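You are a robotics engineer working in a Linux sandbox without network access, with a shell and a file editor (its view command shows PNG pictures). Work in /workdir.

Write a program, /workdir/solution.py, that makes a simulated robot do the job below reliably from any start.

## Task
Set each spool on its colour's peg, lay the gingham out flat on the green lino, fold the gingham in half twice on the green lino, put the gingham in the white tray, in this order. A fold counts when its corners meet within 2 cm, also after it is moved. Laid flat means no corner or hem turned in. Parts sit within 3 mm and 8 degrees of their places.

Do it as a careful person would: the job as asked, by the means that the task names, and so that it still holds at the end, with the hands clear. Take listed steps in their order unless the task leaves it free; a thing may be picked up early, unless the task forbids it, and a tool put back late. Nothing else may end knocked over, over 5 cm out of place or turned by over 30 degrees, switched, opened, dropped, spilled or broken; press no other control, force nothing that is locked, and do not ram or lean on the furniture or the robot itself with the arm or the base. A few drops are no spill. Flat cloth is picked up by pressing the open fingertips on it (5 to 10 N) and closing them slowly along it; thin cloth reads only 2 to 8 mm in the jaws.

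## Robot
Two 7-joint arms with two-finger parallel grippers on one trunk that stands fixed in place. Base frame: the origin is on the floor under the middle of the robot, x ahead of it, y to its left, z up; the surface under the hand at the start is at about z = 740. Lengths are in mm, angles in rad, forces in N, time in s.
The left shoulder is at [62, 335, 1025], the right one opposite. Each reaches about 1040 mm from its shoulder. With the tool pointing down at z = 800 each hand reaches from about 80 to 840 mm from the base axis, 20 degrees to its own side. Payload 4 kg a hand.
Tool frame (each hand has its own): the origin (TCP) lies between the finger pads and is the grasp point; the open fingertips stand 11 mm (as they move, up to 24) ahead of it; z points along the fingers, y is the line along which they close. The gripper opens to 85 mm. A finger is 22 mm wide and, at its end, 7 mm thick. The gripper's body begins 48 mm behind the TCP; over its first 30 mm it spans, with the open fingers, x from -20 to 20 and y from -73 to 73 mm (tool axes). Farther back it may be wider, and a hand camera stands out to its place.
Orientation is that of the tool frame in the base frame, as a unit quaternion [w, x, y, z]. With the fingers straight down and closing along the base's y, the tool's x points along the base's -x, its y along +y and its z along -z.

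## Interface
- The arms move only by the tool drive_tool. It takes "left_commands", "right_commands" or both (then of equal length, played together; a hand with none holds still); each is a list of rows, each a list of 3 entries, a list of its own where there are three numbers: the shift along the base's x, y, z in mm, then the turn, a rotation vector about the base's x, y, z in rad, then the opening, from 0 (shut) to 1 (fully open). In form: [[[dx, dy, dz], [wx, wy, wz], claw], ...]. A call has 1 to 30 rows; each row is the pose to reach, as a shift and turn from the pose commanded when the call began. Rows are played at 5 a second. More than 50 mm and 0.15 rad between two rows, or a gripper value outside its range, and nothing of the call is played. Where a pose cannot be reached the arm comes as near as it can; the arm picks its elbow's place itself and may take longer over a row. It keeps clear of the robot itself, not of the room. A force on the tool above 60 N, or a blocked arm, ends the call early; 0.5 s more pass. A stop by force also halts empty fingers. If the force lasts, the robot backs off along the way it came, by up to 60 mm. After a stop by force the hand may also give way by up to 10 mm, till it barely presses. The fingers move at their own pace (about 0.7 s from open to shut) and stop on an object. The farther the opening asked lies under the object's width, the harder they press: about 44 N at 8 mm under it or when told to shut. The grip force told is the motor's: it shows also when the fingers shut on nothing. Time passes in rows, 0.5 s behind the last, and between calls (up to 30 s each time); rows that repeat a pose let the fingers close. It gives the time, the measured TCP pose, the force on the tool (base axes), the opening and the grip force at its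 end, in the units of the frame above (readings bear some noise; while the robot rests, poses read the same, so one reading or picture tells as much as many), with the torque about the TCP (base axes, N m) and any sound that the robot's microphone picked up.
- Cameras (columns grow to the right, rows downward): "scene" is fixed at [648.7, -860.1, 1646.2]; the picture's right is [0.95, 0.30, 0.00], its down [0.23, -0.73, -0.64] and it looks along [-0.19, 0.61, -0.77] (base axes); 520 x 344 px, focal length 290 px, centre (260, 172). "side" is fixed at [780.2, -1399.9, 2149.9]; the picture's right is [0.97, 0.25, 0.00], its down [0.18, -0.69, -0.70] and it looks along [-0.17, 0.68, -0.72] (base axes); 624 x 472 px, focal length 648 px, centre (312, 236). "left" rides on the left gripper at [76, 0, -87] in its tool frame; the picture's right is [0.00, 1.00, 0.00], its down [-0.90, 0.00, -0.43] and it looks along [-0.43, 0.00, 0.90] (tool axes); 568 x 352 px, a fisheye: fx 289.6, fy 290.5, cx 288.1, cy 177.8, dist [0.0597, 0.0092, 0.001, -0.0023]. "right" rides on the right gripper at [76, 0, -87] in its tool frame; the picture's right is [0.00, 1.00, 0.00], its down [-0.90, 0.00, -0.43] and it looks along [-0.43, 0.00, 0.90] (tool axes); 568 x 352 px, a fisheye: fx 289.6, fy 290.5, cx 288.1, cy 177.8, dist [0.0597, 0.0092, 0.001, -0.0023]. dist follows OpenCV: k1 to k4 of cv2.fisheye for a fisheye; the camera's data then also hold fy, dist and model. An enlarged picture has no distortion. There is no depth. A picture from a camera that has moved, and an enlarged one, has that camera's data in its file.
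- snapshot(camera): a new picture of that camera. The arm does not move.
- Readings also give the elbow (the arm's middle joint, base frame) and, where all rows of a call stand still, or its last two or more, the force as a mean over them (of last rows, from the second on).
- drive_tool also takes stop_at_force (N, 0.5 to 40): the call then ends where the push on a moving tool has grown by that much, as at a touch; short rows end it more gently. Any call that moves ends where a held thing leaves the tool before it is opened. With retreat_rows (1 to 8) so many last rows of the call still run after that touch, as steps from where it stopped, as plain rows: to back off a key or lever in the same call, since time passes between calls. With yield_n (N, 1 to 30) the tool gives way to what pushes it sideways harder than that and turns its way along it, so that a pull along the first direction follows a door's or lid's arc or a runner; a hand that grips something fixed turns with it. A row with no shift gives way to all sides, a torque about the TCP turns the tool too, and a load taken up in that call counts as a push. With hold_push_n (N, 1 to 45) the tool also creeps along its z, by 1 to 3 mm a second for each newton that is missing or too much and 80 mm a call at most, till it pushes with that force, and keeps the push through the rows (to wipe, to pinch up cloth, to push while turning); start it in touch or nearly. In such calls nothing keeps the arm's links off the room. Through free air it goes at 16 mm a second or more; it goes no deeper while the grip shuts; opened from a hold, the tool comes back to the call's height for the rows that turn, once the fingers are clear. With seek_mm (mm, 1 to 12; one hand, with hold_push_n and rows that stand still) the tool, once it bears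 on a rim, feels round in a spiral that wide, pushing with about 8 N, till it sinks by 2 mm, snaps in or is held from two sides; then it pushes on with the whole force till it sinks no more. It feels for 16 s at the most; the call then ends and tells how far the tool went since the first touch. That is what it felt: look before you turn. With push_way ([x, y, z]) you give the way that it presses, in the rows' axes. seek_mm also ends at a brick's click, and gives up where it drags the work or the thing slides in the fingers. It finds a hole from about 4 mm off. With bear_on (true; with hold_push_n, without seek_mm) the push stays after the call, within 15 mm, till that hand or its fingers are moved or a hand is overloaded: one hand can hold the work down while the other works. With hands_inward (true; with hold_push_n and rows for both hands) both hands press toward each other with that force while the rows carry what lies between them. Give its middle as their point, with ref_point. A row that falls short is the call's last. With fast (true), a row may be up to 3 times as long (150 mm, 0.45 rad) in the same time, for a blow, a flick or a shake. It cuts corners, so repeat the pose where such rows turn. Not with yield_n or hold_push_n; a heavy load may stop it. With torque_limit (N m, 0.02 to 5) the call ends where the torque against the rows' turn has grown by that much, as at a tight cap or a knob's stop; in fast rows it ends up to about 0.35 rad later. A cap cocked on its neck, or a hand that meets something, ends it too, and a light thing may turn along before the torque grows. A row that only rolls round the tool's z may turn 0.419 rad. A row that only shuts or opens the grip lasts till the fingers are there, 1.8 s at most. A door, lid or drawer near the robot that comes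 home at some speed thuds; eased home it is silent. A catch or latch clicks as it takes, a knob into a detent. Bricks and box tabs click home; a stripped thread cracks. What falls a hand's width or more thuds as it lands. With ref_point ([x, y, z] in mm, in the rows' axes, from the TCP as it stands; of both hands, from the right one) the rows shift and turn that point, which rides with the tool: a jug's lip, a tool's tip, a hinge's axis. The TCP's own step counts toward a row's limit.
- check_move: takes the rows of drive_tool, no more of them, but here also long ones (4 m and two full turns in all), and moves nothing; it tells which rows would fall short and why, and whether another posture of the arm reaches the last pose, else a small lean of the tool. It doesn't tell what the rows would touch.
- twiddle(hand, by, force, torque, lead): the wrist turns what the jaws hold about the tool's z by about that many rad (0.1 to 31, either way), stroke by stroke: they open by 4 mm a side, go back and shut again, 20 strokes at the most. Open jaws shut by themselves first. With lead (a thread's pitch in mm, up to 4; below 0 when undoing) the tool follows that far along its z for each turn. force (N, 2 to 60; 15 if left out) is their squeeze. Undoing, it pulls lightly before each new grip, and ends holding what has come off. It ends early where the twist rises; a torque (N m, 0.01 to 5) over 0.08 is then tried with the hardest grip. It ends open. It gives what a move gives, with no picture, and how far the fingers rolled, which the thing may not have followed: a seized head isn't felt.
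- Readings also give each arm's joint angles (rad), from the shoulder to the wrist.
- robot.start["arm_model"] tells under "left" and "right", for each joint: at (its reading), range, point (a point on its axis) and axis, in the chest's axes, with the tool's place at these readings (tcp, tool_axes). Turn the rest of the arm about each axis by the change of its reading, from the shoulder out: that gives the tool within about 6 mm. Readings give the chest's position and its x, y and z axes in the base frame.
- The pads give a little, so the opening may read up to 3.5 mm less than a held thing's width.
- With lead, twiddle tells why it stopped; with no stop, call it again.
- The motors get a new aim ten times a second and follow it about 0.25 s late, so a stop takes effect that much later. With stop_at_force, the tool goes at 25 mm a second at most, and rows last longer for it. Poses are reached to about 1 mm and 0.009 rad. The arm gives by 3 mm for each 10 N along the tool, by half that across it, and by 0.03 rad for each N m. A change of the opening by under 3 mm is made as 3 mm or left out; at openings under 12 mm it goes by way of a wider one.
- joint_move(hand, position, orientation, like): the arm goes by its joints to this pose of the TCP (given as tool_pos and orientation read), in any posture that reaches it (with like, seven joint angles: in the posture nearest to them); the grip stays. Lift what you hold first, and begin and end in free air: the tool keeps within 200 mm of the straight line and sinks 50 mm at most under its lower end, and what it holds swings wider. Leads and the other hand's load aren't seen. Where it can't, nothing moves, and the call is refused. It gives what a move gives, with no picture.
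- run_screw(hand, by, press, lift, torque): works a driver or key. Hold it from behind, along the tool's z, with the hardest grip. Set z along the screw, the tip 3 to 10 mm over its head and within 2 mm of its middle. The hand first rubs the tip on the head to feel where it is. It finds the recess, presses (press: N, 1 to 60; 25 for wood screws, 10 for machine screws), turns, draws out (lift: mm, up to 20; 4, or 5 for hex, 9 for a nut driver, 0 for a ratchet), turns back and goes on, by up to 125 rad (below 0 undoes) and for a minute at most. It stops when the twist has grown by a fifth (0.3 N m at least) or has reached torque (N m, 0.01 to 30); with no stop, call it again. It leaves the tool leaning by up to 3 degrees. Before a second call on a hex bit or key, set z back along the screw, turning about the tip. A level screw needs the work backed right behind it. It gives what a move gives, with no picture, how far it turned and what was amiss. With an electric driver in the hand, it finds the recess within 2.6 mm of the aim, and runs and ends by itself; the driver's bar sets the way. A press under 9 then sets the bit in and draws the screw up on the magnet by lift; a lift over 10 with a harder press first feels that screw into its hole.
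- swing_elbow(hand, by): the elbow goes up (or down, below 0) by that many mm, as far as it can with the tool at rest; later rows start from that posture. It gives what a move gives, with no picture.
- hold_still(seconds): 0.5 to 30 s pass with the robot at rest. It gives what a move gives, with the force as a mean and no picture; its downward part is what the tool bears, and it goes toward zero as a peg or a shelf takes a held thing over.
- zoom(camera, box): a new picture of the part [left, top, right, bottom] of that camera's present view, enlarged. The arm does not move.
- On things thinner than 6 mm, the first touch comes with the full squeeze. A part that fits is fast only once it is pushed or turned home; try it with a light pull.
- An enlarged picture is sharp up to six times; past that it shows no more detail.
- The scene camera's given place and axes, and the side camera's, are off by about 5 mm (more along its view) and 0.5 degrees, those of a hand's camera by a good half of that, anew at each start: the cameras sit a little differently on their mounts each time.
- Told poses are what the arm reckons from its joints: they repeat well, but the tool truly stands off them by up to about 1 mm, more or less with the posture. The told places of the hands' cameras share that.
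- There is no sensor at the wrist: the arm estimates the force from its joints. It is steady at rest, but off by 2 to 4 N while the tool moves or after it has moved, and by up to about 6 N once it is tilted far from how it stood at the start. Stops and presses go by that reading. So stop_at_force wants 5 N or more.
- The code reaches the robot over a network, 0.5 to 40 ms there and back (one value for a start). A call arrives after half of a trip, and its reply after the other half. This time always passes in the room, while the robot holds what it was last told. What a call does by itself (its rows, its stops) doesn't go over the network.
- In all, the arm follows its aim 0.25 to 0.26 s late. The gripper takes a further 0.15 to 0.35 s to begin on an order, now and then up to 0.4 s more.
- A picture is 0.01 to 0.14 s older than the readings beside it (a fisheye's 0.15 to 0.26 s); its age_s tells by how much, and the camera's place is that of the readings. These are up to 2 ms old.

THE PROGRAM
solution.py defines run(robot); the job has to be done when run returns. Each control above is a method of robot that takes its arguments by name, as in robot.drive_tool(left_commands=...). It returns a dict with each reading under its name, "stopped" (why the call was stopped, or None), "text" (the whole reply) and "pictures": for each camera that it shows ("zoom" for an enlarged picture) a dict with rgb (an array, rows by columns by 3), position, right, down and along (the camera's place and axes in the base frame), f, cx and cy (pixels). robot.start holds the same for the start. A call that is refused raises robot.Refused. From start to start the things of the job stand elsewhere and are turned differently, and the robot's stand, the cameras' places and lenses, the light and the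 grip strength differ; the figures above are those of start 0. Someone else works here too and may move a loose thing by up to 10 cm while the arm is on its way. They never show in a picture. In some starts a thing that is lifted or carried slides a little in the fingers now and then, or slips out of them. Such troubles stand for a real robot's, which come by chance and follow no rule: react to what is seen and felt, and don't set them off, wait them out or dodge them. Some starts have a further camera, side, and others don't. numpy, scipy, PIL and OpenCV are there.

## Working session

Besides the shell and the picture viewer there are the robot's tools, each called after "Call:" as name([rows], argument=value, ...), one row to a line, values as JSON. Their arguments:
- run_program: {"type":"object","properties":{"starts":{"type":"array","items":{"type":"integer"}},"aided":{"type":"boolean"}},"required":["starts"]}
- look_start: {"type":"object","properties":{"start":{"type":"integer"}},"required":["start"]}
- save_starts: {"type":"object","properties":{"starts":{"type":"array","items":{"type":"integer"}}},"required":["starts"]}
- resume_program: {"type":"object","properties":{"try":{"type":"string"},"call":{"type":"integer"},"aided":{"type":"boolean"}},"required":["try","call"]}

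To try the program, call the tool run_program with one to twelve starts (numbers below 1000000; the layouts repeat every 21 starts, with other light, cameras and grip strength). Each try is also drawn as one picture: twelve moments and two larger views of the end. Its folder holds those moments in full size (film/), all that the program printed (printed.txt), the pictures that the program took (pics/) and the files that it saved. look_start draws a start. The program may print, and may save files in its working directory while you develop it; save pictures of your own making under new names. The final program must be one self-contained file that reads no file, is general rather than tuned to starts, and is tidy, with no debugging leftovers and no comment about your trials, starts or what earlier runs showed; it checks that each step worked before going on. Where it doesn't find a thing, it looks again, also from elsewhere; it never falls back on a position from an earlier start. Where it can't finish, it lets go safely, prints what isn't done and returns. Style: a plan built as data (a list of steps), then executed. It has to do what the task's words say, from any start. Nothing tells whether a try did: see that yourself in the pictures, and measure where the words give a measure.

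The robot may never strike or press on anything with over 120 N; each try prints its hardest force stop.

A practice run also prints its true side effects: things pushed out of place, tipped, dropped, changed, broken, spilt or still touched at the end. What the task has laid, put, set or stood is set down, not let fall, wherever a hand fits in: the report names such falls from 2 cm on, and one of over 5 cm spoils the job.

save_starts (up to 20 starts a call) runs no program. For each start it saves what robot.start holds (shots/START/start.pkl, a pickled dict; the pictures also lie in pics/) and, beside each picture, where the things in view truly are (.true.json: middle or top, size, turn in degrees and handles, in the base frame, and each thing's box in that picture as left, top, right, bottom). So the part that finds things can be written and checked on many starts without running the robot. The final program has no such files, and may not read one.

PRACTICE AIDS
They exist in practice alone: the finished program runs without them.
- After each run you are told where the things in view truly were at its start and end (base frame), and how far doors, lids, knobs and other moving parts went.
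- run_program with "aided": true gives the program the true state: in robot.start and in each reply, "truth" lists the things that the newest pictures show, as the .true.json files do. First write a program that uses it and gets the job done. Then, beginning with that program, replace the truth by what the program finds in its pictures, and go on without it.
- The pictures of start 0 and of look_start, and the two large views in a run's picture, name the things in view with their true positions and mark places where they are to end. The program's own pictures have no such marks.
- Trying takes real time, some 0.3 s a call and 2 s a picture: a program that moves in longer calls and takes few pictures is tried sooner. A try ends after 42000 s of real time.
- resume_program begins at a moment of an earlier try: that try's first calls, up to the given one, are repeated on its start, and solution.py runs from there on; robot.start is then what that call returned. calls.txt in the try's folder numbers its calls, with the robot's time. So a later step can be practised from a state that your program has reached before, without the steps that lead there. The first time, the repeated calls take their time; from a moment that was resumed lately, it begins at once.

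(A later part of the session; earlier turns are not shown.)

```bash
cd /workdir && ls runs | tail -20 && for d in runs/247_start*; do echo == $d; ls $d; cat $d/log.txt 2>/dev/null | head -80; done
```

```text
245_start246
245_start247
245_start248
245_start250
245_start251
246_start252
246_start254
246_start255
246_start256
246_start258
246_start259
246_start260
246_start261
246_start262
246_start264
246_start266
246_start270
247_start255
247_start256
247_start270
== runs/247_start255
calls.txt
film
film.png
log.txt
pics
printed.txt
solution.py
[4 t23]   before l tip 13.0 F [ 0.  -0.8 -0.2] w 41.1
[5 t24]   after  l tip 3.5 F [ 0.2 -1.6  5.6] w 41.6
[5 t24]   before l tip 3.5 F [ 0.2 -1.6  5.6] w 41.6
[6 t26]   after  l tip 1.1 F [ 0.3 -2.4  0.8] w 0.0
[6 t26]   before l tip 1.1 F [ 0.3 -2.4  0.8] w 0.0
[7 t27]   after  l tip 0.2 F [ 0.2 -2.   3. ] w 0.0
[8 t28] fold taken 20 [31, 84, 97, 160, 237, 252] l[386, -91, 783] w0.0 [[762, 170, 744], [780, 75, 754], [784, 96, 776], [677, 305, 741]] 0.24
clock: 27.8
left_tool_pos: [385.7, -90.8, 783.3]
left_orientation: [-0.001, 0.017, 0.996, 0.084]
left_force: [0.3, -1.1, -0.1]
left_moment: [0.16, -0.05, 0.01]
left_gripper_width: 0.0
left_finger_force: 23.8
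left_joint angles: [0.583, 1.061, -0.798, 1.328, 0.803, 1.244, 1.676]
left_elbow: [369.1, 134.9, 1234.0]
right_tool_pos: [400.5, -480.0, 1070.0]
right_orientation: [0.0, 0.98, -0.2, -0.002]
right_force: [2.1, 0.9, 2.7]
right_moment: [-0.17, 0.32, 0.07]
right_gripper_width: 85.1
right_finger_force: 0.2
right_joint angles: [-0.469, 0.157, -0.063, 1.609, 0.01, 1.379, 0.003]
right_elbow: [116.
[9 t30] yaw 0.3 l tip 6.0 F [ 0.8 -0.9  0.9] w 40.0
[10 t32]    pressed l tip -0.0 F [-2.1 -1.1  6.2] w 40.5
[11 t37] yaw 2.0 l tip 3.6 F [-0.1 -1.3  1. ] w 40.0
[12 t38]    pressed l tip 0.1 F [-2.5  0.3  6.5] w 40.5
[13 t43] yaw 3.7 l tip 4.0 F [ 0.3 -0.4  1.2] w 40.0
[14 t44]    pressed l tip 0.1 F [-0.8 -0.8  5.9] w 40.5
== runs/247_start256
calls.txt
film
film.png
log.txt
pics
printed.txt
solution.py
[4 t24]   before l tip 13.0 F [-2.1  0.7  2. ] w 41.2
[5 t25]   after  l tip 5.7 F [-1.1  1.5  2.7] w 41.2
[5 t25]   before l tip 5.7 F [-1.1  1.5  2.7] w 41.2
[6 t27]   after  l tip 4.1 F [-2.7 -1.2  1.3] w 0.0
[6 t27]   before l tip 4.1 F [-2.7 -1.2  1.3] w 0.0
[7 t28]   after  l tip 2.4 F [-1.3  0.   1.8] w 0.0
[8 t28] fold taken 20 [30, 84, 101, 161, 239, 253] l[386, -92, 787] w0.0 [[686, 162, 742], [698, 64, 761], [712, 88, 771], [596, 295, 743]] 0.16
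clock: 28.5
left_tool_pos: [386.1, -91.6, 787.1]
left_orientation: [0.003, 0.019, 0.996, 0.082]
left_force: [-2.6, 1.8, 0.5]
left_moment: [-0.34, -0.21, -0.17]
left_gripper_width: 0.0
left_finger_force: 24.1
left_joint angles: [0.585, 1.049, -0.794, 1.339, 0.805, 1.237, 1.676]
left_elbow: [367.2, 136.1, 1238.1]
right_tool_pos: [400.0, -480.0, 1069.8]
right_orientation: [-0.001, 0.98, -0.198, -0.001]
right_force: [0.4, 0.9, -1.4]
right_moment: [0.01, -0.2, 0.18]
right_gripper_width: 85.1
right_finger_force: 0.0
right_joint angles: [-0.485, 0.155, -0.077, 1.613, 0.01, 1.377, 0.007]
right_elbow: 
[9 t31] yaw 0.3 l tip 5.8 F [-1.5  0.8  2. ] w 40.0
[10 t32]    pressed l tip 0.3 F [-1.1  0.8  2.4] w 40.0
[11 t38] yaw 2.0 l tip 5.9 F [-1.3  1.   2.2] w 40.0
[12 t39]    pressed l tip 0.5 F [-0.8  0.9  2.3] w 40.0
[13 t44] yaw 3.7 l tip 6.0 F [-1.2  0.4  0.9] w 40.0
[14 t45]    pressed l tip 0.6 F [-1.6  0.5  4.1] w 40.0
== runs/247_start270
calls.txt
film
film.png
log.txt
pics
printed.txt
solution.py
[4 t23]   before l tip 13.1 F [ 2.2  1.6 -1.3] w 41.1
[5 t25]   after  l tip 3.3 F [ 0.8 -0.9  5.6] w 42.0
[5 t25]   before l tip 3.3 F [ 0.8 -0.9  5.6] w 42.0
[6 t27]   after  l tip -0.0 F [-0.9 -0.1  1.2] w 0.0
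[6 t27]   before l tip -0.0 F [-0.9 -0.1  1.2] w 0.0
[7 t27]   after  l tip -0.0 F [-1.4  1.8  4.8] w 0.0
[8 t28] fold taken 20 [31, 84, 97, 160, 237, 252] l[386, -89, 781] w0.0 [[712, 170, 744], [730, 75, 754], [734, 96, 776], [627, 305, 741]] 0.24
clock: 28.0
left_tool_pos: [386.1, -89.2, 781.0]
left_orientation: [0.0, 0.02, 0.996, 0.089]
left_force: [-0.3, 0.5, -2.5]
left_moment: [-0.08, -0.3, 0.03]
left_gripper_width: 0.0
left_finger_force: 30.2
left_joint angles: [0.588, 1.065, -0.792, 1.328, 0.806, 1.246, 1.679]
left_elbow: [368.2, 133.1, 1233.0]
right_tool_pos: [400.0, -480.0, 1069.6]
right_orientation: [-0.001, 0.98, -0.201, -0.002]
right_force: [0.0, 1.4, -1.8]
right_moment: [-0.12, -0.16, 0.11]
right_gripper_width: 85.2
right_finger_force: 0.1
right_joint angles: [-0.447, 0.155, -0.031, 1.613, 0.003, 1.379, 0.009]
right_elbow: [
[9 t30] yaw 0.3 l tip 6.8 F [1.9 1.1 0.5] w 39.6
[10 t32]    pressed l tip 0.1 F [-0.7  2.5  6.6] w 39.9
[11 t37] yaw 2.0 l tip 3.4 F [-1.1  0.3  0.2] w 39.6
[12 t38]    pressed l tip -0.1 F [-1.7  2.2  7.2] w 39.9
[13 t43] yaw 3.7 l tip 2.5 F [ 0.5  0.7 -0.1] w 39.6
[14 t45]    pressed l tip -0.2 F [-0.3  3.7  7.4] w 39.9
```

```bash
cd /workdir && python3 dev/final.py; wc solution.py; cat dev/motion.py
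```

```text
undefined {'cv2', 'collections', 'np', 'itertools', 'trouble', 'Rotation', 'contextlib'}
unused {'__init__', '_'} set()
2072 lines; longest 130 ; >130: 0
['def footprint(self, view, margin=0.0):', 'things = (things | view.grown(cloth, -20)) & ~spool.footprint(view, 8) & self.bench.on_lino(view.xy, -12)', 'BOARD_TOP + SPOOL_LENGTH + 2: np.any([s.footprint(view) for s in others] + [things], 0),', 'STAND_TOP + SPOOL_LENGTH + 2: np.any([s.footprint(view) for s in others if s.z] + pegs, 0)}', 'return bench.free_place(view, spool.xy, allowed, spool.footprint(view, 20))', 'print(f"spools: {trouble}; looking again")', 'print(f"gingham: {trouble}; looking again")', 'print(f"could not {step.name}: {trouble}")', 'print("not done:", "; ".join(left.name for left in plan[done:]))', 'print("the job is done")']
  2071  12624 105176 solution.py
import collections
import contextlib
import itertools

import cv2
import numpy as np
from scipy.spatial.transform import Rotation

HANDS = ("left", "right")
SHOULDER = {"left": np.array([62.0, 335.0, 1025.0]), "right": np.array([62.0, -335.0, 1025.0])}
UPPER_ARM, FOREARM, HAND_LENGTH = 421.0, 314.0, 310.0
FULL_OPENING = 85.0
DOWN = np.diag([-1.0, 1.0, -1.0])
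CAMERA_AT = np.array([76.0, 0.0, -87.0])
UP = np.array([0.0, 0.0, 1.0])


def norm(v):
    return float(np.linalg.norm(v))


def unit(v):
    v = np.asarray(v, float)
    return v / max(norm(v), 1e-9)


def at(xy, z):
    return np.array([xy[0], xy[1], z], float)


def is_near(xy, places, within):
    return any(norm(xy - place) < within for place in places)


def heading(v):
    return float(np.arctan2(v[1], v[0]))


def toward(angle):
    return np.array([np.cos(angle), np.sin(angle)])


def across(v):
    return np.array([-v[1], v[0]], float)


def wrap(angle, period=2 * np.pi):
    return (angle + period / 2) % period - period / 2


def rotation(vector):
    return Rotation.from_rotvec(vector).as_matrix()


def other(hand):
    return HANDS[hand == "left"]


def side_of(hand):
    return np.sign(SHOULDER[hand][1])


def tip_ahead(width):
    """How far the fingertips stand ahead of the TCP at this opening."""
    return float(np.sqrt(57.15 ** 2 - (width / 2 - 4.9) ** 2) - 32.8)


class Pose:
    """A hand's place, its yaw (not wrapped), the way and angle its tips lean, and its opening."""

    def __init__(self, p, yaw, lean=(0.0, 0.0), width=FULL_OPENING):
        self.p, self.yaw = np.array(p, float), float(yaw)
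        self.lean, self.width = np.array(lean, float), float(width)

    @property
    def axes(self):
        return rotation([self.lean[1], -self.lean[0], 0]) @ rotation([0, 0, self.yaw]) @ DOWN

    def but(self, **changes):
        return Pose(**{**vars(self), **changes})

    def shifted(self, shift):
        return self.but(p=self.p + shift)

    def blend(self, goal, t):
        return Pose(**{k: v + t * (vars(goal)[k] - v) for k, v in vars(self).items()})


def split_axes(axes):
    """The yaw and lean of a tool frame."""
    z = axes[:, 2]
    lean = unit(z[:2]) * np.arccos(np.clip(-z[2], -1, 1))
    upright = rotation([lean[1], -lean[0], 0]).T @ axes
    return heading(-upright[:, 0]), lean


def mid_yaw(hand, p):
    """The yaw at which the wrist's last joint stands in the middle of its range."""
    return heading(np.asarray(p)[:2] - SHOULDER[hand][:2]) + np.pi


def easy_yaw(hand, p, yaw, period=np.pi):
    """Of the yaws that are alike, the one that leaves the wrist most room."""
    middle = mid_yaw(hand, p)
    return middle + wrap(yaw - middle, period)


def to_wrist(hand, pose):
    """The way from the shoulder to the wrist."""
    return pose.p - HAND_LENGTH * pose.axes[:, 2] - SHOULDER[hand]


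def in_reach(hand, pose, margin=30.0):
    arm = to_wrist(hand, pose)
    d = norm(arm)
    if not 265 < d < UPPER_ARM + FOREARM - margin:
        return False
    along = (d * d + UPPER_ARM ** 2 - FOREARM ** 2) / (2 * d)
    elbow = along * arm / d + np.sqrt(UPPER_ARM ** 2 - along ** 2) * unit(UP - arm * arm[2] / d ** 2)
    return unit(arm - elbow) @ pose.axes[:, 2] > np.cos(1.9)


def reachable(hand, pose):
    """The pose, with the tips leaning away from the shoulder as far as the arm needs."""
    outward = unit(pose.p[:2] - SHOULDER[hand][:2])
    for angle in np.arange(0, 1.3, 0.03):
        trial = pose.but(lean=pose.lean + angle * outward)
        if in_reach(hand, trial):
            return trial
    return pose


class Arms:
    """Moves the hands through absolute poses."""

    def __init__(self, robot):
        self.robot, self.last = robot, robot.start
        self.asked = {h: 0.0 if self.last[h + "_finger_force"] > 5 else self.opening(h) for h in HANDS}

    def opening(self, hand):
        return min(float(self.last[hand + "_gripper_width"]), FULL_OPENING)

    def force(self, hand):
        return np.array(self.last[hand + "_force"], float)

    def pose(self, hand):
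        w, x, y, z = self.last[hand + "_orientation"]
        yaw, lean = split_axes(Rotation.from_quat([x, y, z, w]).as_matrix())
        p = self.last[hand + "_tool_pos"]
        roll = self.last[hand + "_joint angles"][6] * (1 if hand == "left" else -1)
        guess = mid_yaw(hand, p) - roll
        return Pose(p, guess + wrap(yaw - guess), lean, self.asked[hand])

    def move(self, paths, step=45.0, turn=0.14, **options):
        """Takes each hand through its list of poses; the lists are equally long and played together."""
        now = {h: self.pose(h) for h in paths}
        rows = {h: [] for h in paths}
        for goals in zip(*paths.values()):
            legs = [(now[h], goal) for h, goal in zip(paths, goals)]
            count = max(self.rows_needed(a, b, step, turn) for a, b in legs)
            for h, (a, b) in zip(paths, legs):
                rows[h] += [a.blend(b, (i + 1) / count) for i in range(count)]
                now[h] = b
        for first in range(0, len(next(iter(rows.values()))), 30):
            part = {h: rows[h][first:first + 30] for h in paths}
            self.last = self.robot.drive_tool(**{h + "_commands": self.encode(h, part[h]) for h in paths}, **options)
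            self.asked.update({h: part[h][-1].width for h in paths})
            if self.last["stopped"]:
                return False
            if "hold_push_n" not in options and any(norm(self.pose(h).p - part[h][-1].p) > 8 for h in paths):
                return False
        return True

    @staticmethod
    def rows_needed(a, b, step, turn):
        tilt, roll = norm(b.lean - a.lean), abs(b.yaw - a.yaw)
        upright = max(norm(a.lean), norm(b.lean)) < 0.5
        angle = np.hypot(tilt, roll) * 1.05 if upright else tilt + roll
        return int(max(1, np.ceil(norm(b.p - a.p) / step), np.ceil(angle / turn)))

    def encode(self, hand, poses):
        base = self.pose(hand)
        return [[(q.p - base.p).tolist(), Rotation.from_matrix(q.axes @ base.axes.T).as_rotvec().tolist(),
                 float(np.clip(q.width / FULL_OPENING, 0, 1))] for q in poses]

    def go(self, hand, *poses, **options):
        return self.move({hand: poses}, **options)

    def grip(self, widths):
        self.move({h: [self.pose(h).but(width=w)] for h, w in widths.items()})

    def rest(self, seconds=0.5):
        self.last = self.robot.hold_still(seconds=seconds)
```

```bash
cd /workdir && cat dev/cloth.py
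```

```text
# ---------------------------------------------------------------- the cloth

PINCH_WIDTH, PINCH_PUSH = 40.0, 6.0
SIDE_WIDTH, SIDE_HOLD = 35.0, 30.5
LANDING = ((44, 0.4), (33, 0.4), (24, 0.4), (14, 0.24), (5, 0.0))
GOOD_CORNER, PATIENCE = 0.15, 6
EAR_CUT, EAR_CARRY = 8.5, 175.0
FACING_YAWS = {"left": np.pi / 2, "right": 3 * np.pi / 2}


def yaw_along(hand, way):
    """The yaw at which the fingers close along this way, so that it points to the other hand at a yaw of pi."""
    return np.pi + wrap(heading(way) + side_of(hand) * np.pi / 2)


def over_table(xy, yaw, width=PINCH_WIDTH):
    return Pose(at(xy, TABLE + tip_ahead(width) + 7), yaw, width=width)


def fingertips(pose):
    return pose.p + tip_ahead(0) * pose.axes[:, 2]


def by_fingertips(point, yaw, lean=(0.0, 0.0), hand=None):
    """The pose with the shut fingertips at this point; for a given hand, leaning as that one needs to reach it."""
    pose = Pose(point, yaw, lean, 0)
    pose = pose.shifted(point - fingertips(pose))
    pose = reachable(hand, pose) if hand else pose
    return pose.shifted(point - fingertips(pose))


def arms_apart(poses):
    """How far each hand is from the other arm, seen from above."""
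    return min(np.linalg.norm(np.linspace(SHOULDER[hand], poses[hand].p, 40)[:, :2] - poses[other(hand)].p[:2], axis=1).min()
               for hand in HANDS)


class Cloth:
    """Lays the gingham out flat."""

    def __init__(self, bench, spools, tray):
        self.bench, self.arms, self.spools, self.tray = bench, bench.arms, spools, tray
        self.place = self.strip = self.far_end = self.wood = self.levels = self.view = self.sheet = None
        self.last_way = 1

    def choose_place(self):
        """Looks the table over and finds the widest strip of free lino."""
        self.bench.survey()
        view = self.bench.table
        cloth = view.gingham()
        bare = view.grown(view.grown(view.lino | view.grown(cloth, 12), 12), -12)
        ys, x = view.xy[:, 0, 1], 510.0
        blocked = ys[np.any(~bare & (abs(view.xy[..., 0] - x) < SIDE / 2), 1)]
        room = abs(ys[:, None] - blocked).min(1) - SIDE / 2
        y = ys[np.argmax(np.minimum(room, 50) - 0.1 * abs(ys))]
        self.place, self.strip = np.array([x, y]), (blocked[blocked < y].max(), blocked[blocked > y].min())
        ahead = ~bare & (abs(view.xy[..., 1] - y) < SIDE / 2 - 20) & (view.xy[..., 0] > x + SIDE / 2)
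        self.far_end = np.min(view.xy[ahead, 0] - 30, initial=780)
        if self.wood is None:
            self.wood = view.grown(view.grown(~view.lino & ~view.grown(cloth, 20), -3), 4)
        board = view.box(self.spools.board, self.spools.way, 170, 95)
        floors = board | view.box(self.tray.middle, self.tray.way, TRAY_INSIDE, TRAY_INSIDE)
        things = view.grown(view.grown(self.wood & ~board, -6), 4) & ~view.grown(floors, -4)
        self.levels = {TABLE + 35: view.distance(things),
                       STAND_TOP + SPOOL_LENGTH + 2: view.distance(view.box(self.spools.stand, self.spools.way, 152, 32))}
        print(stamp(), "place", self.place, self.strip, 0, self.far_end)  # dev

    def make_room(self):
        """Slides the tray a little way off if the cloth would hardly fit beside it."""
        self.tray.find()
        self.choose_place()
        lacking = SIDE + 85 - (self.strip[1] - self.strip[0])
        if lacking > 15 and not self.tray.slid:
            self.tray.slide(min(lacking, TRAY_PLAY))
            self.tray.find()
            self.wood = None
            self.choose_place()
        print(stamp(), "tray", self.tray.middle, np.degrees(heading(self.tray.way)), TRUTH.get("white tray"))  # dev

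    def read(self, pictures, middle, half=330):
        self.view = view = Map(pictures, TABLE + 2, middle, half)
        outlines = view.outlines(view.gingham(self.bench.table.at(self.wood, view.xy) > 0.5))
        if not outlines or area(outlines[0]) < (np.min(half) / 3.5) ** 2:
            raise Trouble("the gingham is not in sight")
        corners = find_corners(view, outlines[0])
        show(view, outlines[0], corners)  # dev
        return outlines[0], corners

    def inspect(self, middle):
        """The outline and corners of the cloth that lies about there, seen with both hands."""
        pictures = self.bench.look_with_both([middle + [0, 115 * side_of(hand)] for hand in HANDS], 470)
        return self.read(align(pictures, middle), middle)

    def find(self):
        """The outline and corners of the cloth, wherever on the table it lies."""
        with contextlib.suppress(Trouble):
            outline, corners = self.inspect(self.place)
            if abs(outline - self.place).max() < 300:
                return outline, corners
        self.choose_place()
        return self.read(self.bench.overview, (540, -85), np.array([400, 640]))

    def straddles(self, pose):
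        """Whether the fingertips would press on the board's edge, and drag it as they close."""
        rim = pose.p[:2] + lattice((-15, 15), np.linspace(-1, 1, 5) * (pose.width / 2 + 10)) @ pose.axes[:2, :2].T
        return len({self.spools.off_board(xy).any() for xy in rim}) > 1

    def hem_pose(self, hand, hem, abreast=False):
        """The pose just over the cloth in which the fingers close along the hem; abreast, with the camera over the cloth."""
        pose = over_table(hem.xy + FROM_HEM * hem.inward, yaw_along(hand, hem.along))
        if abreast:
            pose = over_table(hem.xy + 12 * hem.inward + (SIDE_HOLD - FROM_SIDE) * hem.along,
                              easy_yaw(hand, hem.xy, heading(-hem.inward), 2 * np.pi), SIDE_WIDTH)
        return self.off_the_edge(pose, hem.inward)

    def off_the_edge(self, pose, inward):
        """The pose, a little farther into the cloth if that takes the fingertips off the board's edge."""
        trials = (pose.shifted(at(deeper * inward, 0)) for deeper in range(0, 21, 2))
        return next((trial for trial in trials if not self.straddles(trial)), pose)

    def can_pinch(self, hand, pose):
        return in_reach(hand, pose, 20) and abs(pose.yaw - mid_yaw(hand, pose.p)) < 2.6 \
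            and clearance(self.bench.table, self.levels, pose) > 0 and not self.straddles(pose)

    def bear(self, paths, push):
        """Takes the hands through these poses while they press down."""
        self.arms.move(paths, step=8, hold_push_n=push, push_way=[0, 0, -1])

    def press(self, hands, push):
        self.bear({hand: [self.arms.pose(hand).shifted(-4 * UP)] * 4 for hand in hands}, push)

    def gather(self, poses):
        """Presses the open fingertips on the cloth, shuts them and lifts a little."""
        self.bench.travel_both(poses)
        self.press(poses, PINCH_PUSH)
        self.bear({hand: [self.arms.pose(hand).but(width=0)] for hand in poses}, PINCH_PUSH)
        self.rise(poses, 28)
        state("pinched")  # dev
        return self.holds(poses)

    def put_back(self, poses):
        """Lowers what the fingers have gathered and draws it flat again by opening them."""
        self.arms.move({hand: [pose.but(width=0)] for hand, pose in poses.items()}, step=15)
        self.press(poses, PINCH_PUSH)
        self.bear({hand: [self.arms.pose(hand).but(width=pose.width + 2)] for hand, pose in poses.items()}, PINCH_PUSH)
        self.rise(poses, 20)

    def pinch(self, poses):
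        if not self.gather(poses):
            self.put_back(poses)
            raise Trouble("the fingers missed the cloth")

    def rise(self, hands, by):
        self.arms.move({hand: [self.arms.pose(hand).shifted(by * UP)] for hand in hands}, step=28)

    def holds(self, hands):
        return all(self.arms.opening(hand) > 0.9 for hand in hands)

    def check_hold(self, hands):
        if not self.holds(hands):
            raise Trouble("the cloth is not in the fingers")

    def take_hems(self, hems):
        """Looks at each hand's place on a hem from close by and pinches it."""
        abreast = len(hems) > 1
        self.bench.travel_both({hand: eye_pose(hand, hem.xy, 240, self.hem_pose(hand, hem, True).yaw if abreast else None)
                                for hand, hem in hems.items()})
        poses = {}
        for hand, hem in hems.items():
            found = [h for c in self.read([self.bench.picture(hand)], hem.xy, 130)[1] for h in c.hems
                     if norm(h.xy - hem.xy) < 25 and min(h.along @ hem.along, h.inward @ hem.inward) > 0.7]
            view = self.view
            if not found and view.at(view.warmth, hem.xy + FROM_HEM * hem.inward) < 0.11:
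                raise Trouble("a corner is no longer where it was seen")
            poses[hand] = self.hem_pose(hand, min(found or [hem], key=lambda h: norm(h.xy - hem.xy)), abreast)
        self.pinch(poses)

    def release(self, hands):
        self.arms.grip({hand: PINCH_WIDTH for hand in hands})
        self.rise(hands, 55)
        state("released")  # dev

    def brush_down(self, hands, way, lift=-1):
        """Opens the hands and tips over, that way, the edge that stood between their fingers."""
        arms = self.arms
        arms.grip({hand: 24 for hand in hands})
        arms.move({hand: [arms.pose(hand).shifted(at(out * way, rise)) for out, rise in ((30, lift), (36, 21 + lift), (36, 60))]
                   for hand in hands}, step=12)

    def let_go(self):
        """Lays down on the lino whatever the hands still hold, opens them and lifts them clear."""
        arms = self.arms
        holders = [hand for hand in HANDS if arms.asked[hand] == 0 and self.holds([hand])]
        for hand in HANDS:
            if hand not in holders[:1]:
                arms.grip({hand: 50})
                self.bench.lift_clear(hand)
        for hand in holders[:1]:
            with contextlib.suppress(Trouble):
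                self.trail(hand)
            arms.grip({hand: 50})
        self.bench.go_home()

    def lane(self, hand):
        return self.place + [-200, -130 * side_of(hand)], self.place + [165, 25 + 180 * side_of(hand)]

    def trail(self, hand):
        """Lifts the held cloth till it hangs free and lays it out behind the hand."""
        self.bench.park(other(hand))
        first, last = self.lane(hand)
        now, yaw = self.arms.pose(hand), yaw_along(hand, first - last)
        lift = [now.but(p=at(now.p, TABLE + 200)), Pose(at((now.p[:2] + self.place) / 2, TABLE + 450), now.yaw, width=0),
                Pose(at(first, TABLE + 470), yaw, width=0)]
        self.bench.go(hand, *[reachable(hand, pose) for pose in lift], step=35)
        self.arms.rest(1.0)
        lay = [Pose(at(first + t * (last - first), TABLE + z), yaw, width=0) for t, z in ((0.35, 300), (0.7, 130), (1, 60))]
        self.bench.go(hand, *[reachable(hand, pose) for pose in lay], step=28)
        state("trailed")  # dev
        self.check_hold([hand])

    def shake_out(self, outline):
        """Takes the heap by its top and draws it out, so that a corner trails behind."""
        view, middle = self.view, centroid(outline)
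        inside = view.xy[view.grown(view.filled(outline), -15)][::23]
        options = ((hand, reachable(hand, over_table(xy, mid_yaw(hand, xy), 50)))
                   for xy in sorted(inside, key=lambda xy: norm(xy - middle))
                   for hand in sorted(HANDS, key=lambda h: norm(xy - SHOULDER[h][:2])))
        hand, pose = next((option for option in options if self.can_pinch(*option)), (None, None))
        if not hand:
            raise Trouble("the gingham is out of reach")
        self.bench.park(other(hand))
        self.bench.travel(hand, pose.shifted((20 if area(outline) < 0.35 * SIDE ** 2 else 6) * UP))
        self.arms.grip({hand: 0})
        state("heap")  # dev
        if self.arms.opening(hand) < 1:
            self.arms.grip({hand: pose.width})
            self.pinch({hand: pose})
        return hand

    def abreast(self, middle, z, gap, yaws=None, turn=np.pi / 2):
        """Poses of the shut hands that far apart on a level line."""
        poses = {hand: Pose(at(middle + side_of(hand) * gap / 2 * toward(turn), TABLE + z),
                            yaws[hand] if yaws else np.pi, width=0) for hand in HANDS}
        return {hand: reachable(hand, within_reach(hand, pose)) for hand, pose in poses.items()}

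    def move_abreast(self, stages, **options):
        self.bench.move({hand: [stage[hand] for stage in stages] for hand in HANDS}, **options)

    def gap(self):
        return norm(self.arms.pose("left").p - self.arms.pose("right").p)

    def hang(self, goal, height, yaws=None):
        """Lifts the cloth by both hands and brings them side by side over the goal."""
        now = {hand: self.arms.pose(hand) for hand in HANDS}
        line, middle = now["left"].p - now["right"].p, (now["left"].p + now["right"].p)[:2] / 2
        turn = wrap(np.pi / 2 - heading(line))
        self.move_abreast([self.abreast(middle + t * (goal - middle), z * height, norm(line[:2]) - 4,
                                        {h: now[h].yaw + t * ((yaws[h] if yaws else np.pi) - now[h].yaw) for h in HANDS},
                                        heading(line) + t * turn)
                           for t, z in ((0, 0.33), (0.2, 0.66), (0.5, 0.95), (0.75, 1), (1, 1))], step=35)

    def draw_taut(self, middle, height, most, yaws=None):
        """Draws the hands apart till the cloth between them is taut; tells how far apart they are then."""
        for _ in range(4):
            goal = self.abreast(middle, height, max(self.gap(), most), yaws)
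            free = self.arms.move({hand: [goal[hand]] for hand in HANDS}, stop_at_force=7)
            pull = (self.arms.force("right") - self.arms.force("left"))[1] / 2
            print("  stretch", round(self.gap()), round(pull, 1))  # dev
            if free or pull > 2.5:
                break
        state("taut")  # dev
        self.check_hold(HANDS)
        return self.gap() - (0 if free else 7)

    def spread(self):
        """Hangs the cloth between the hands and lays it down behind them; tells how far apart they are."""
        end = self.place[0] + SIDE / 2 - 18
        start = np.array([end - 467, self.place[1]])
        self.hang(start, 385)
        gap = self.draw_taut(start, 385, 440)
        aside = max(gap - SIDE, 0) / 2
        self.move_abreast([self.abreast(start + [x, y], z, gap) for x, y, z in
                           ((0, 0, 368), (100, 0, 316), (422, aside, 64), (467, aside, 59))], step=25)
        state("laid")  # dev
        return gap

    def lay_by_sides(self, hems, over=False):
        """Hangs the cloth by two opposite hems, lays it down, turned over if asked, and strokes the held pleat flat."""
        arms, way = self.arms, np.sign(hems["left"].along[0]) * (1 if over else -1)
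        yaws = FACING_YAWS
        end = self.place + [12 + way * (SIDE / 2 - 50), 0]
        start = np.array([np.clip(end[0] - way * 440, 215, self.far_end), end[1]])
        self.take_hems(hems)
        self.hang(start, 355, yaws)
        gap = self.draw_taut(start, 355, max(self.gap() + 6, SIDE - 28), yaws)

        def stage(xy, tips, tilt=0.0):
            poses = self.abreast(xy, tips + tip_ahead(0), gap, yaws)
            shift = tip_ahead(0) * np.array([-way * np.sin(tilt), 0, np.cos(tilt) - 1])
            return {hand: pose.but(lean=[way * tilt, 0]).shifted(shift) if tilt else pose for hand, pose in poses.items()}

        landing = [stage(end, 12)] if over else [stage(end, tips, tilt) for tips, tilt in LANDING]
        self.move_abreast([stage(start, 314), stage(start + [way * 105, 0], 276), stage(end - [way * 40, 0], 50),
                           landing[0]], step=25)
        if over:
            self.brush_down(HANDS, np.array([way, 0]))
        else:
            self.move_abreast(landing[1:], step=10)
            self.press(HANDS, PINCH_PUSH)
            self.bear({hand: [arms.pose(hand).but(width=SIDE_WIDTH + 4)] for hand in HANDS}, PINCH_PUSH)
            self.bear({hand: [arms.pose(hand).shifted([way * 25, 0, 0])] for hand in HANDS}, 4)
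            self.rise(HANDS, 55)
        self.last_way = way
        state("smoothed")  # dev

    def next_corner(self, holder, aim, adjacent):
        """Takes, with the free hand, the best corner of the cloth that trails behind the holder."""
        free, held = other(holder), self.arms.pose(holder)
        yaw = yaw_along(free, held.p[:2] - aim)
        options = []
        for corner in self.read([self.bench.look(free, aim, 430, yaw + np.pi / 2, WIDE)], aim, 300)[1]:
            distance = norm(corner.xy - held.p[:2])
            for hem in corner.hems:
                pose = self.hem_pose(free, hem)
                if corner.angle < 2.4 and self.can_pinch(free, pose) and arms_apart({free: pose, holder: held}) > 165:
                    neighbour = (235 < distance < 345) * (0.5 if adjacent else 0.2 * (corner.quality > GOOD_CORNER))
                    merit = min(corner.quality, 0.45) + neighbour + distance / 4000
                    options.append((merit + 0.02 * hem.along @ unit(held.p[:2] - hem.xy), corner, hem))
        if not options:
            raise Trouble("no second corner is free")
        _, corner, hem = max(options, key=lambda option: option[0])
        print("  next", corner.xy, round(corner.quality, 2), round(norm(corner.xy - held.p[:2])))  # dev
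        self.take_hems({free: hem})

    def open_out(self, holder, by_corner):
        """Opens the held cloth out, taking corner after corner with the free hand till two of them share a hem."""
        spread = False
        for _ in range(5):
            if not spread:
                self.trail(holder)
            aim = self.place + [-40, 0] if spread else np.mean(self.lane(holder), 0) + [-50, -45 * side_of(holder)]
            self.next_corner(holder, aim, spread)
            spread, by_corner = by_corner, True
            if spread and self.spread() < 350:
                break
            self.release([holder])
            holder = other(holder)
        self.release([hand for hand in HANDS if self.arms.asked[hand] == 0])

    def best_pair(self, outline, corners, way):
        """Places on two opposite hems that the hands can take together, rather at the end that trails on that way; or None."""
        pairs, open_share = [], area(outline) / SIDE ** 2
        for left, right in itertools.permutations(corners, 2):
            line, front = left.xy - right.xy, (left.hem_toward(right.xy), right.hem_toward(left.xy))
            hems = {hand: corner.hems[corner.hems[0] is hem] for hand, corner, hem in zip(HANDS, (left, right), front)}
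            worse, better = sorted((left.quality, right.quality))
            shared = min(-front[0].along @ unit(line), front[1].along @ unit(line), front[0].inward @ front[1].inward)
            square = min(-side_of(hand) * hem.inward @ unit(line) for hand, hem in hems.items())
            one_tucked = better > 0.5 and shared > 0.5 and min(square, hems["left"].along @ hems["right"].along) > 0.92
            if (shared > 0.85 and square > 0.7 or one_tucked) and (worse > 0.2 or open_share > 0.65) \
                    and 270 < norm(line) < SIDE + 25 and unit(line)[1] > 0.6 \
                    and all(self.can_pinch(hand, self.hem_pose(hand, hem, True)) for hand, hem in hems.items()):
                merit = worse + 2 * min(square, 0.96) + min(norm(line), SIDE) / 200 + 0.3 * way * hems["left"].along[0]
                pairs.append((merit, hems))
        return max(pairs, key=lambda pair: pair[0])[1] if pairs else None

    def bend_back(self, hand, ear):
        """Shuts on a standing ear, turns its corner over onto the cloth, which bends the crease the other way, and returns it."""
        yaw, turn = easy_yaw(hand, ear.xy, heading(ear.inward) + np.pi / 2), 2 * wrap(heading(ear.diagonal) - heading(ear.inward))
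        arc = [by_fingertips(at(ear.xy + t * EAR_CARRY * ear.diagonal, TABLE + height), yaw + t * turn, hand=hand)
               for t, height in ((0, 3), (0.14, 28), (0.34, 50), (0.63, 45), (0.86, 18), (1, 5))]
        self.bench.travel_both({hand: arc[0].but(width=PINCH_WIDTH)})
        eye(self.bench, hand, FINGERTIPS)  # dev
        self.arms.grip({hand: 0})
        state("ear held"); eye(self.bench, hand, FINGERTIPS)  # dev
        self.bench.go(hand, *arc[1:], step=15)
        state("ear over"); eye(self.bench, hand, FINGERTIPS)  # dev
        self.bench.go(hand, *arc[-2:0:-1], arc[0].shifted(at(-3 * ear.diagonal, 3)), step=15)
        state("ear back"); eye(self.bench, hand, FINGERTIPS)  # dev
        self.brush_down([hand], -ear.inward)
        state("ear left")  # dev

    def see_ear(self, hand, index, from_outside=True):
        """Looks at one of the sheet's corners along its diagonal."""
        corner, ahead, _, behind = np.roll(self.sheet.corners, -index, 0)
        ways = [unit(ahead - corner), unit(behind - corner)]
        diagonal = unit(sum(ways))
        depth, slant = (30, 0.3) if from_outside else (80, -0.45)
        yaw = side_of(hand) * np.pi / 4 if from_outside and diagonal[0] > 0 else None
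        self.bench.untwist()
        picture = self.bench.look(hand, corner + depth * diagonal, 300, yaw, WIDE, slant * diagonal)
        ear = Ear(self.read([picture], corner + 70 * diagonal, 115)[0], corner, ways)
        note_ear(ear, ways, picture)  # dev
        return ear

    def mend_corner(self, index, idle):
        """Bends the corner back if a small part of it is creased or a larger one stands up; tells whether it lies flat then."""
        hand = "left" if self.sheet.corners[index, 1] > self.sheet.middle[1] else "right"
        self.bench.park(other(hand))
        ear, before = self.see_ear(hand, index), 45.0
        while EAR_CUT < ear.cut < before - 3:
            if ear.cut > 17 and self.see_ear(hand, index, False).cut > (0.6 + 0.08 * idle) * ear.cut:
                break
            self.bend_back(hand, ear)
            ear, before = self.see_ear(hand, index), ear.cut
        return ear.cut <= EAR_CUT

    def measure(self):
        self.bench.untwist()
        outline, corners = self.find()
        self.sheet = Sheet(outline)
        print("  sheet", self.sheet.sides, round(self.sheet.flaw, 1), round(self.sheet.area / SIDE ** 2, 3))  # dev
        return outline, corners

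    def take_stock(self, idle):
        """Mends the cloth's corners if it lies open; gives its outline, its corners and those that stay turned in."""
        outline, corners = self.measure()
        sheet = self.sheet
        if not sheet.is_open():
            return outline, corners, []
        sound = [corner.xy for corner in corners if corner.quality > 0.65 and not sheet.is_flat()]
        turned_in = [sheet.corners[index] for index in np.argsort(sheet.corners[:, 1])
                     if not is_near(sheet.corners[index], sound, 15) and not self.mend_corner(index, idle)]
        return *self.measure(), turned_in

    def lay_again(self, outline, corners, turned_in):
        """Lays the cloth by a hem, if one can be taken; turns it over if trailing has not opened a corner that lies under it."""
        sheet, way = self.sheet, self.last_way
        over = sheet.is_whole() and any(way * (corner - sheet.middle)[0] < 0 for corner in turned_in)
        pair = self.best_pair(outline, corners, -way if over else way)
        if pair:
            self.lay_by_sides(pair, over and way * pair["left"].along[0] < 0)
        return bool(pair)

    def open_anew(self, outline, corners, choice):
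        """Opens the cloth out from one of its corners, or from its top if none shows."""
        self.last_way = 1
        singles = [(hand, hem) for c in corners if c.quality > GOOD_CORNER for hem in c.hems
                   for hand in sorted(HANDS, key=lambda h: -side_of(h) * (c.xy - self.place)[1])
                   if self.can_pinch(hand, self.hem_pose(hand, hem))]
        if not singles:
            return self.open_out(self.shake_out(outline), False)
        hand, hem = singles[choice % len(singles)]
        self.bench.park(other(hand))
        self.take_hems({hand: hem})
        self.open_out(hand, True)

    def lay_flat(self):
        """Lays the cloth down by a hem again and again; where that gains nothing, opens it out anew."""
        self.last_way, widest, idle, attempt = 1, 0, 0, 0
        while not self.bench.is_late():
            attempt += 1
            try:
                outline, corners, turned_in = self.take_stock(idle)
                if self.sheet.is_flat() and not turned_in:
                    return
                far_off = 1 if self.sheet.is_open() and self.sheet.is_whole() else 2 if widest > 0.9 * SIDE ** 2 else 3
                idle = 0 if self.sheet.area > 1.015 * widest else idle + far_off
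                widest = max(widest, self.sheet.area)
                if idle >= PATIENCE or not self.lay_again(outline, corners, turned_in):
                    widest = 0
                    self.open_anew(outline, corners, attempt if idle else 0)
            except Trouble as trouble:
                print(f"gingham: {trouble}; looking again")
                self.let_go()
        raise Trouble("the gingham does not lie flat")
```

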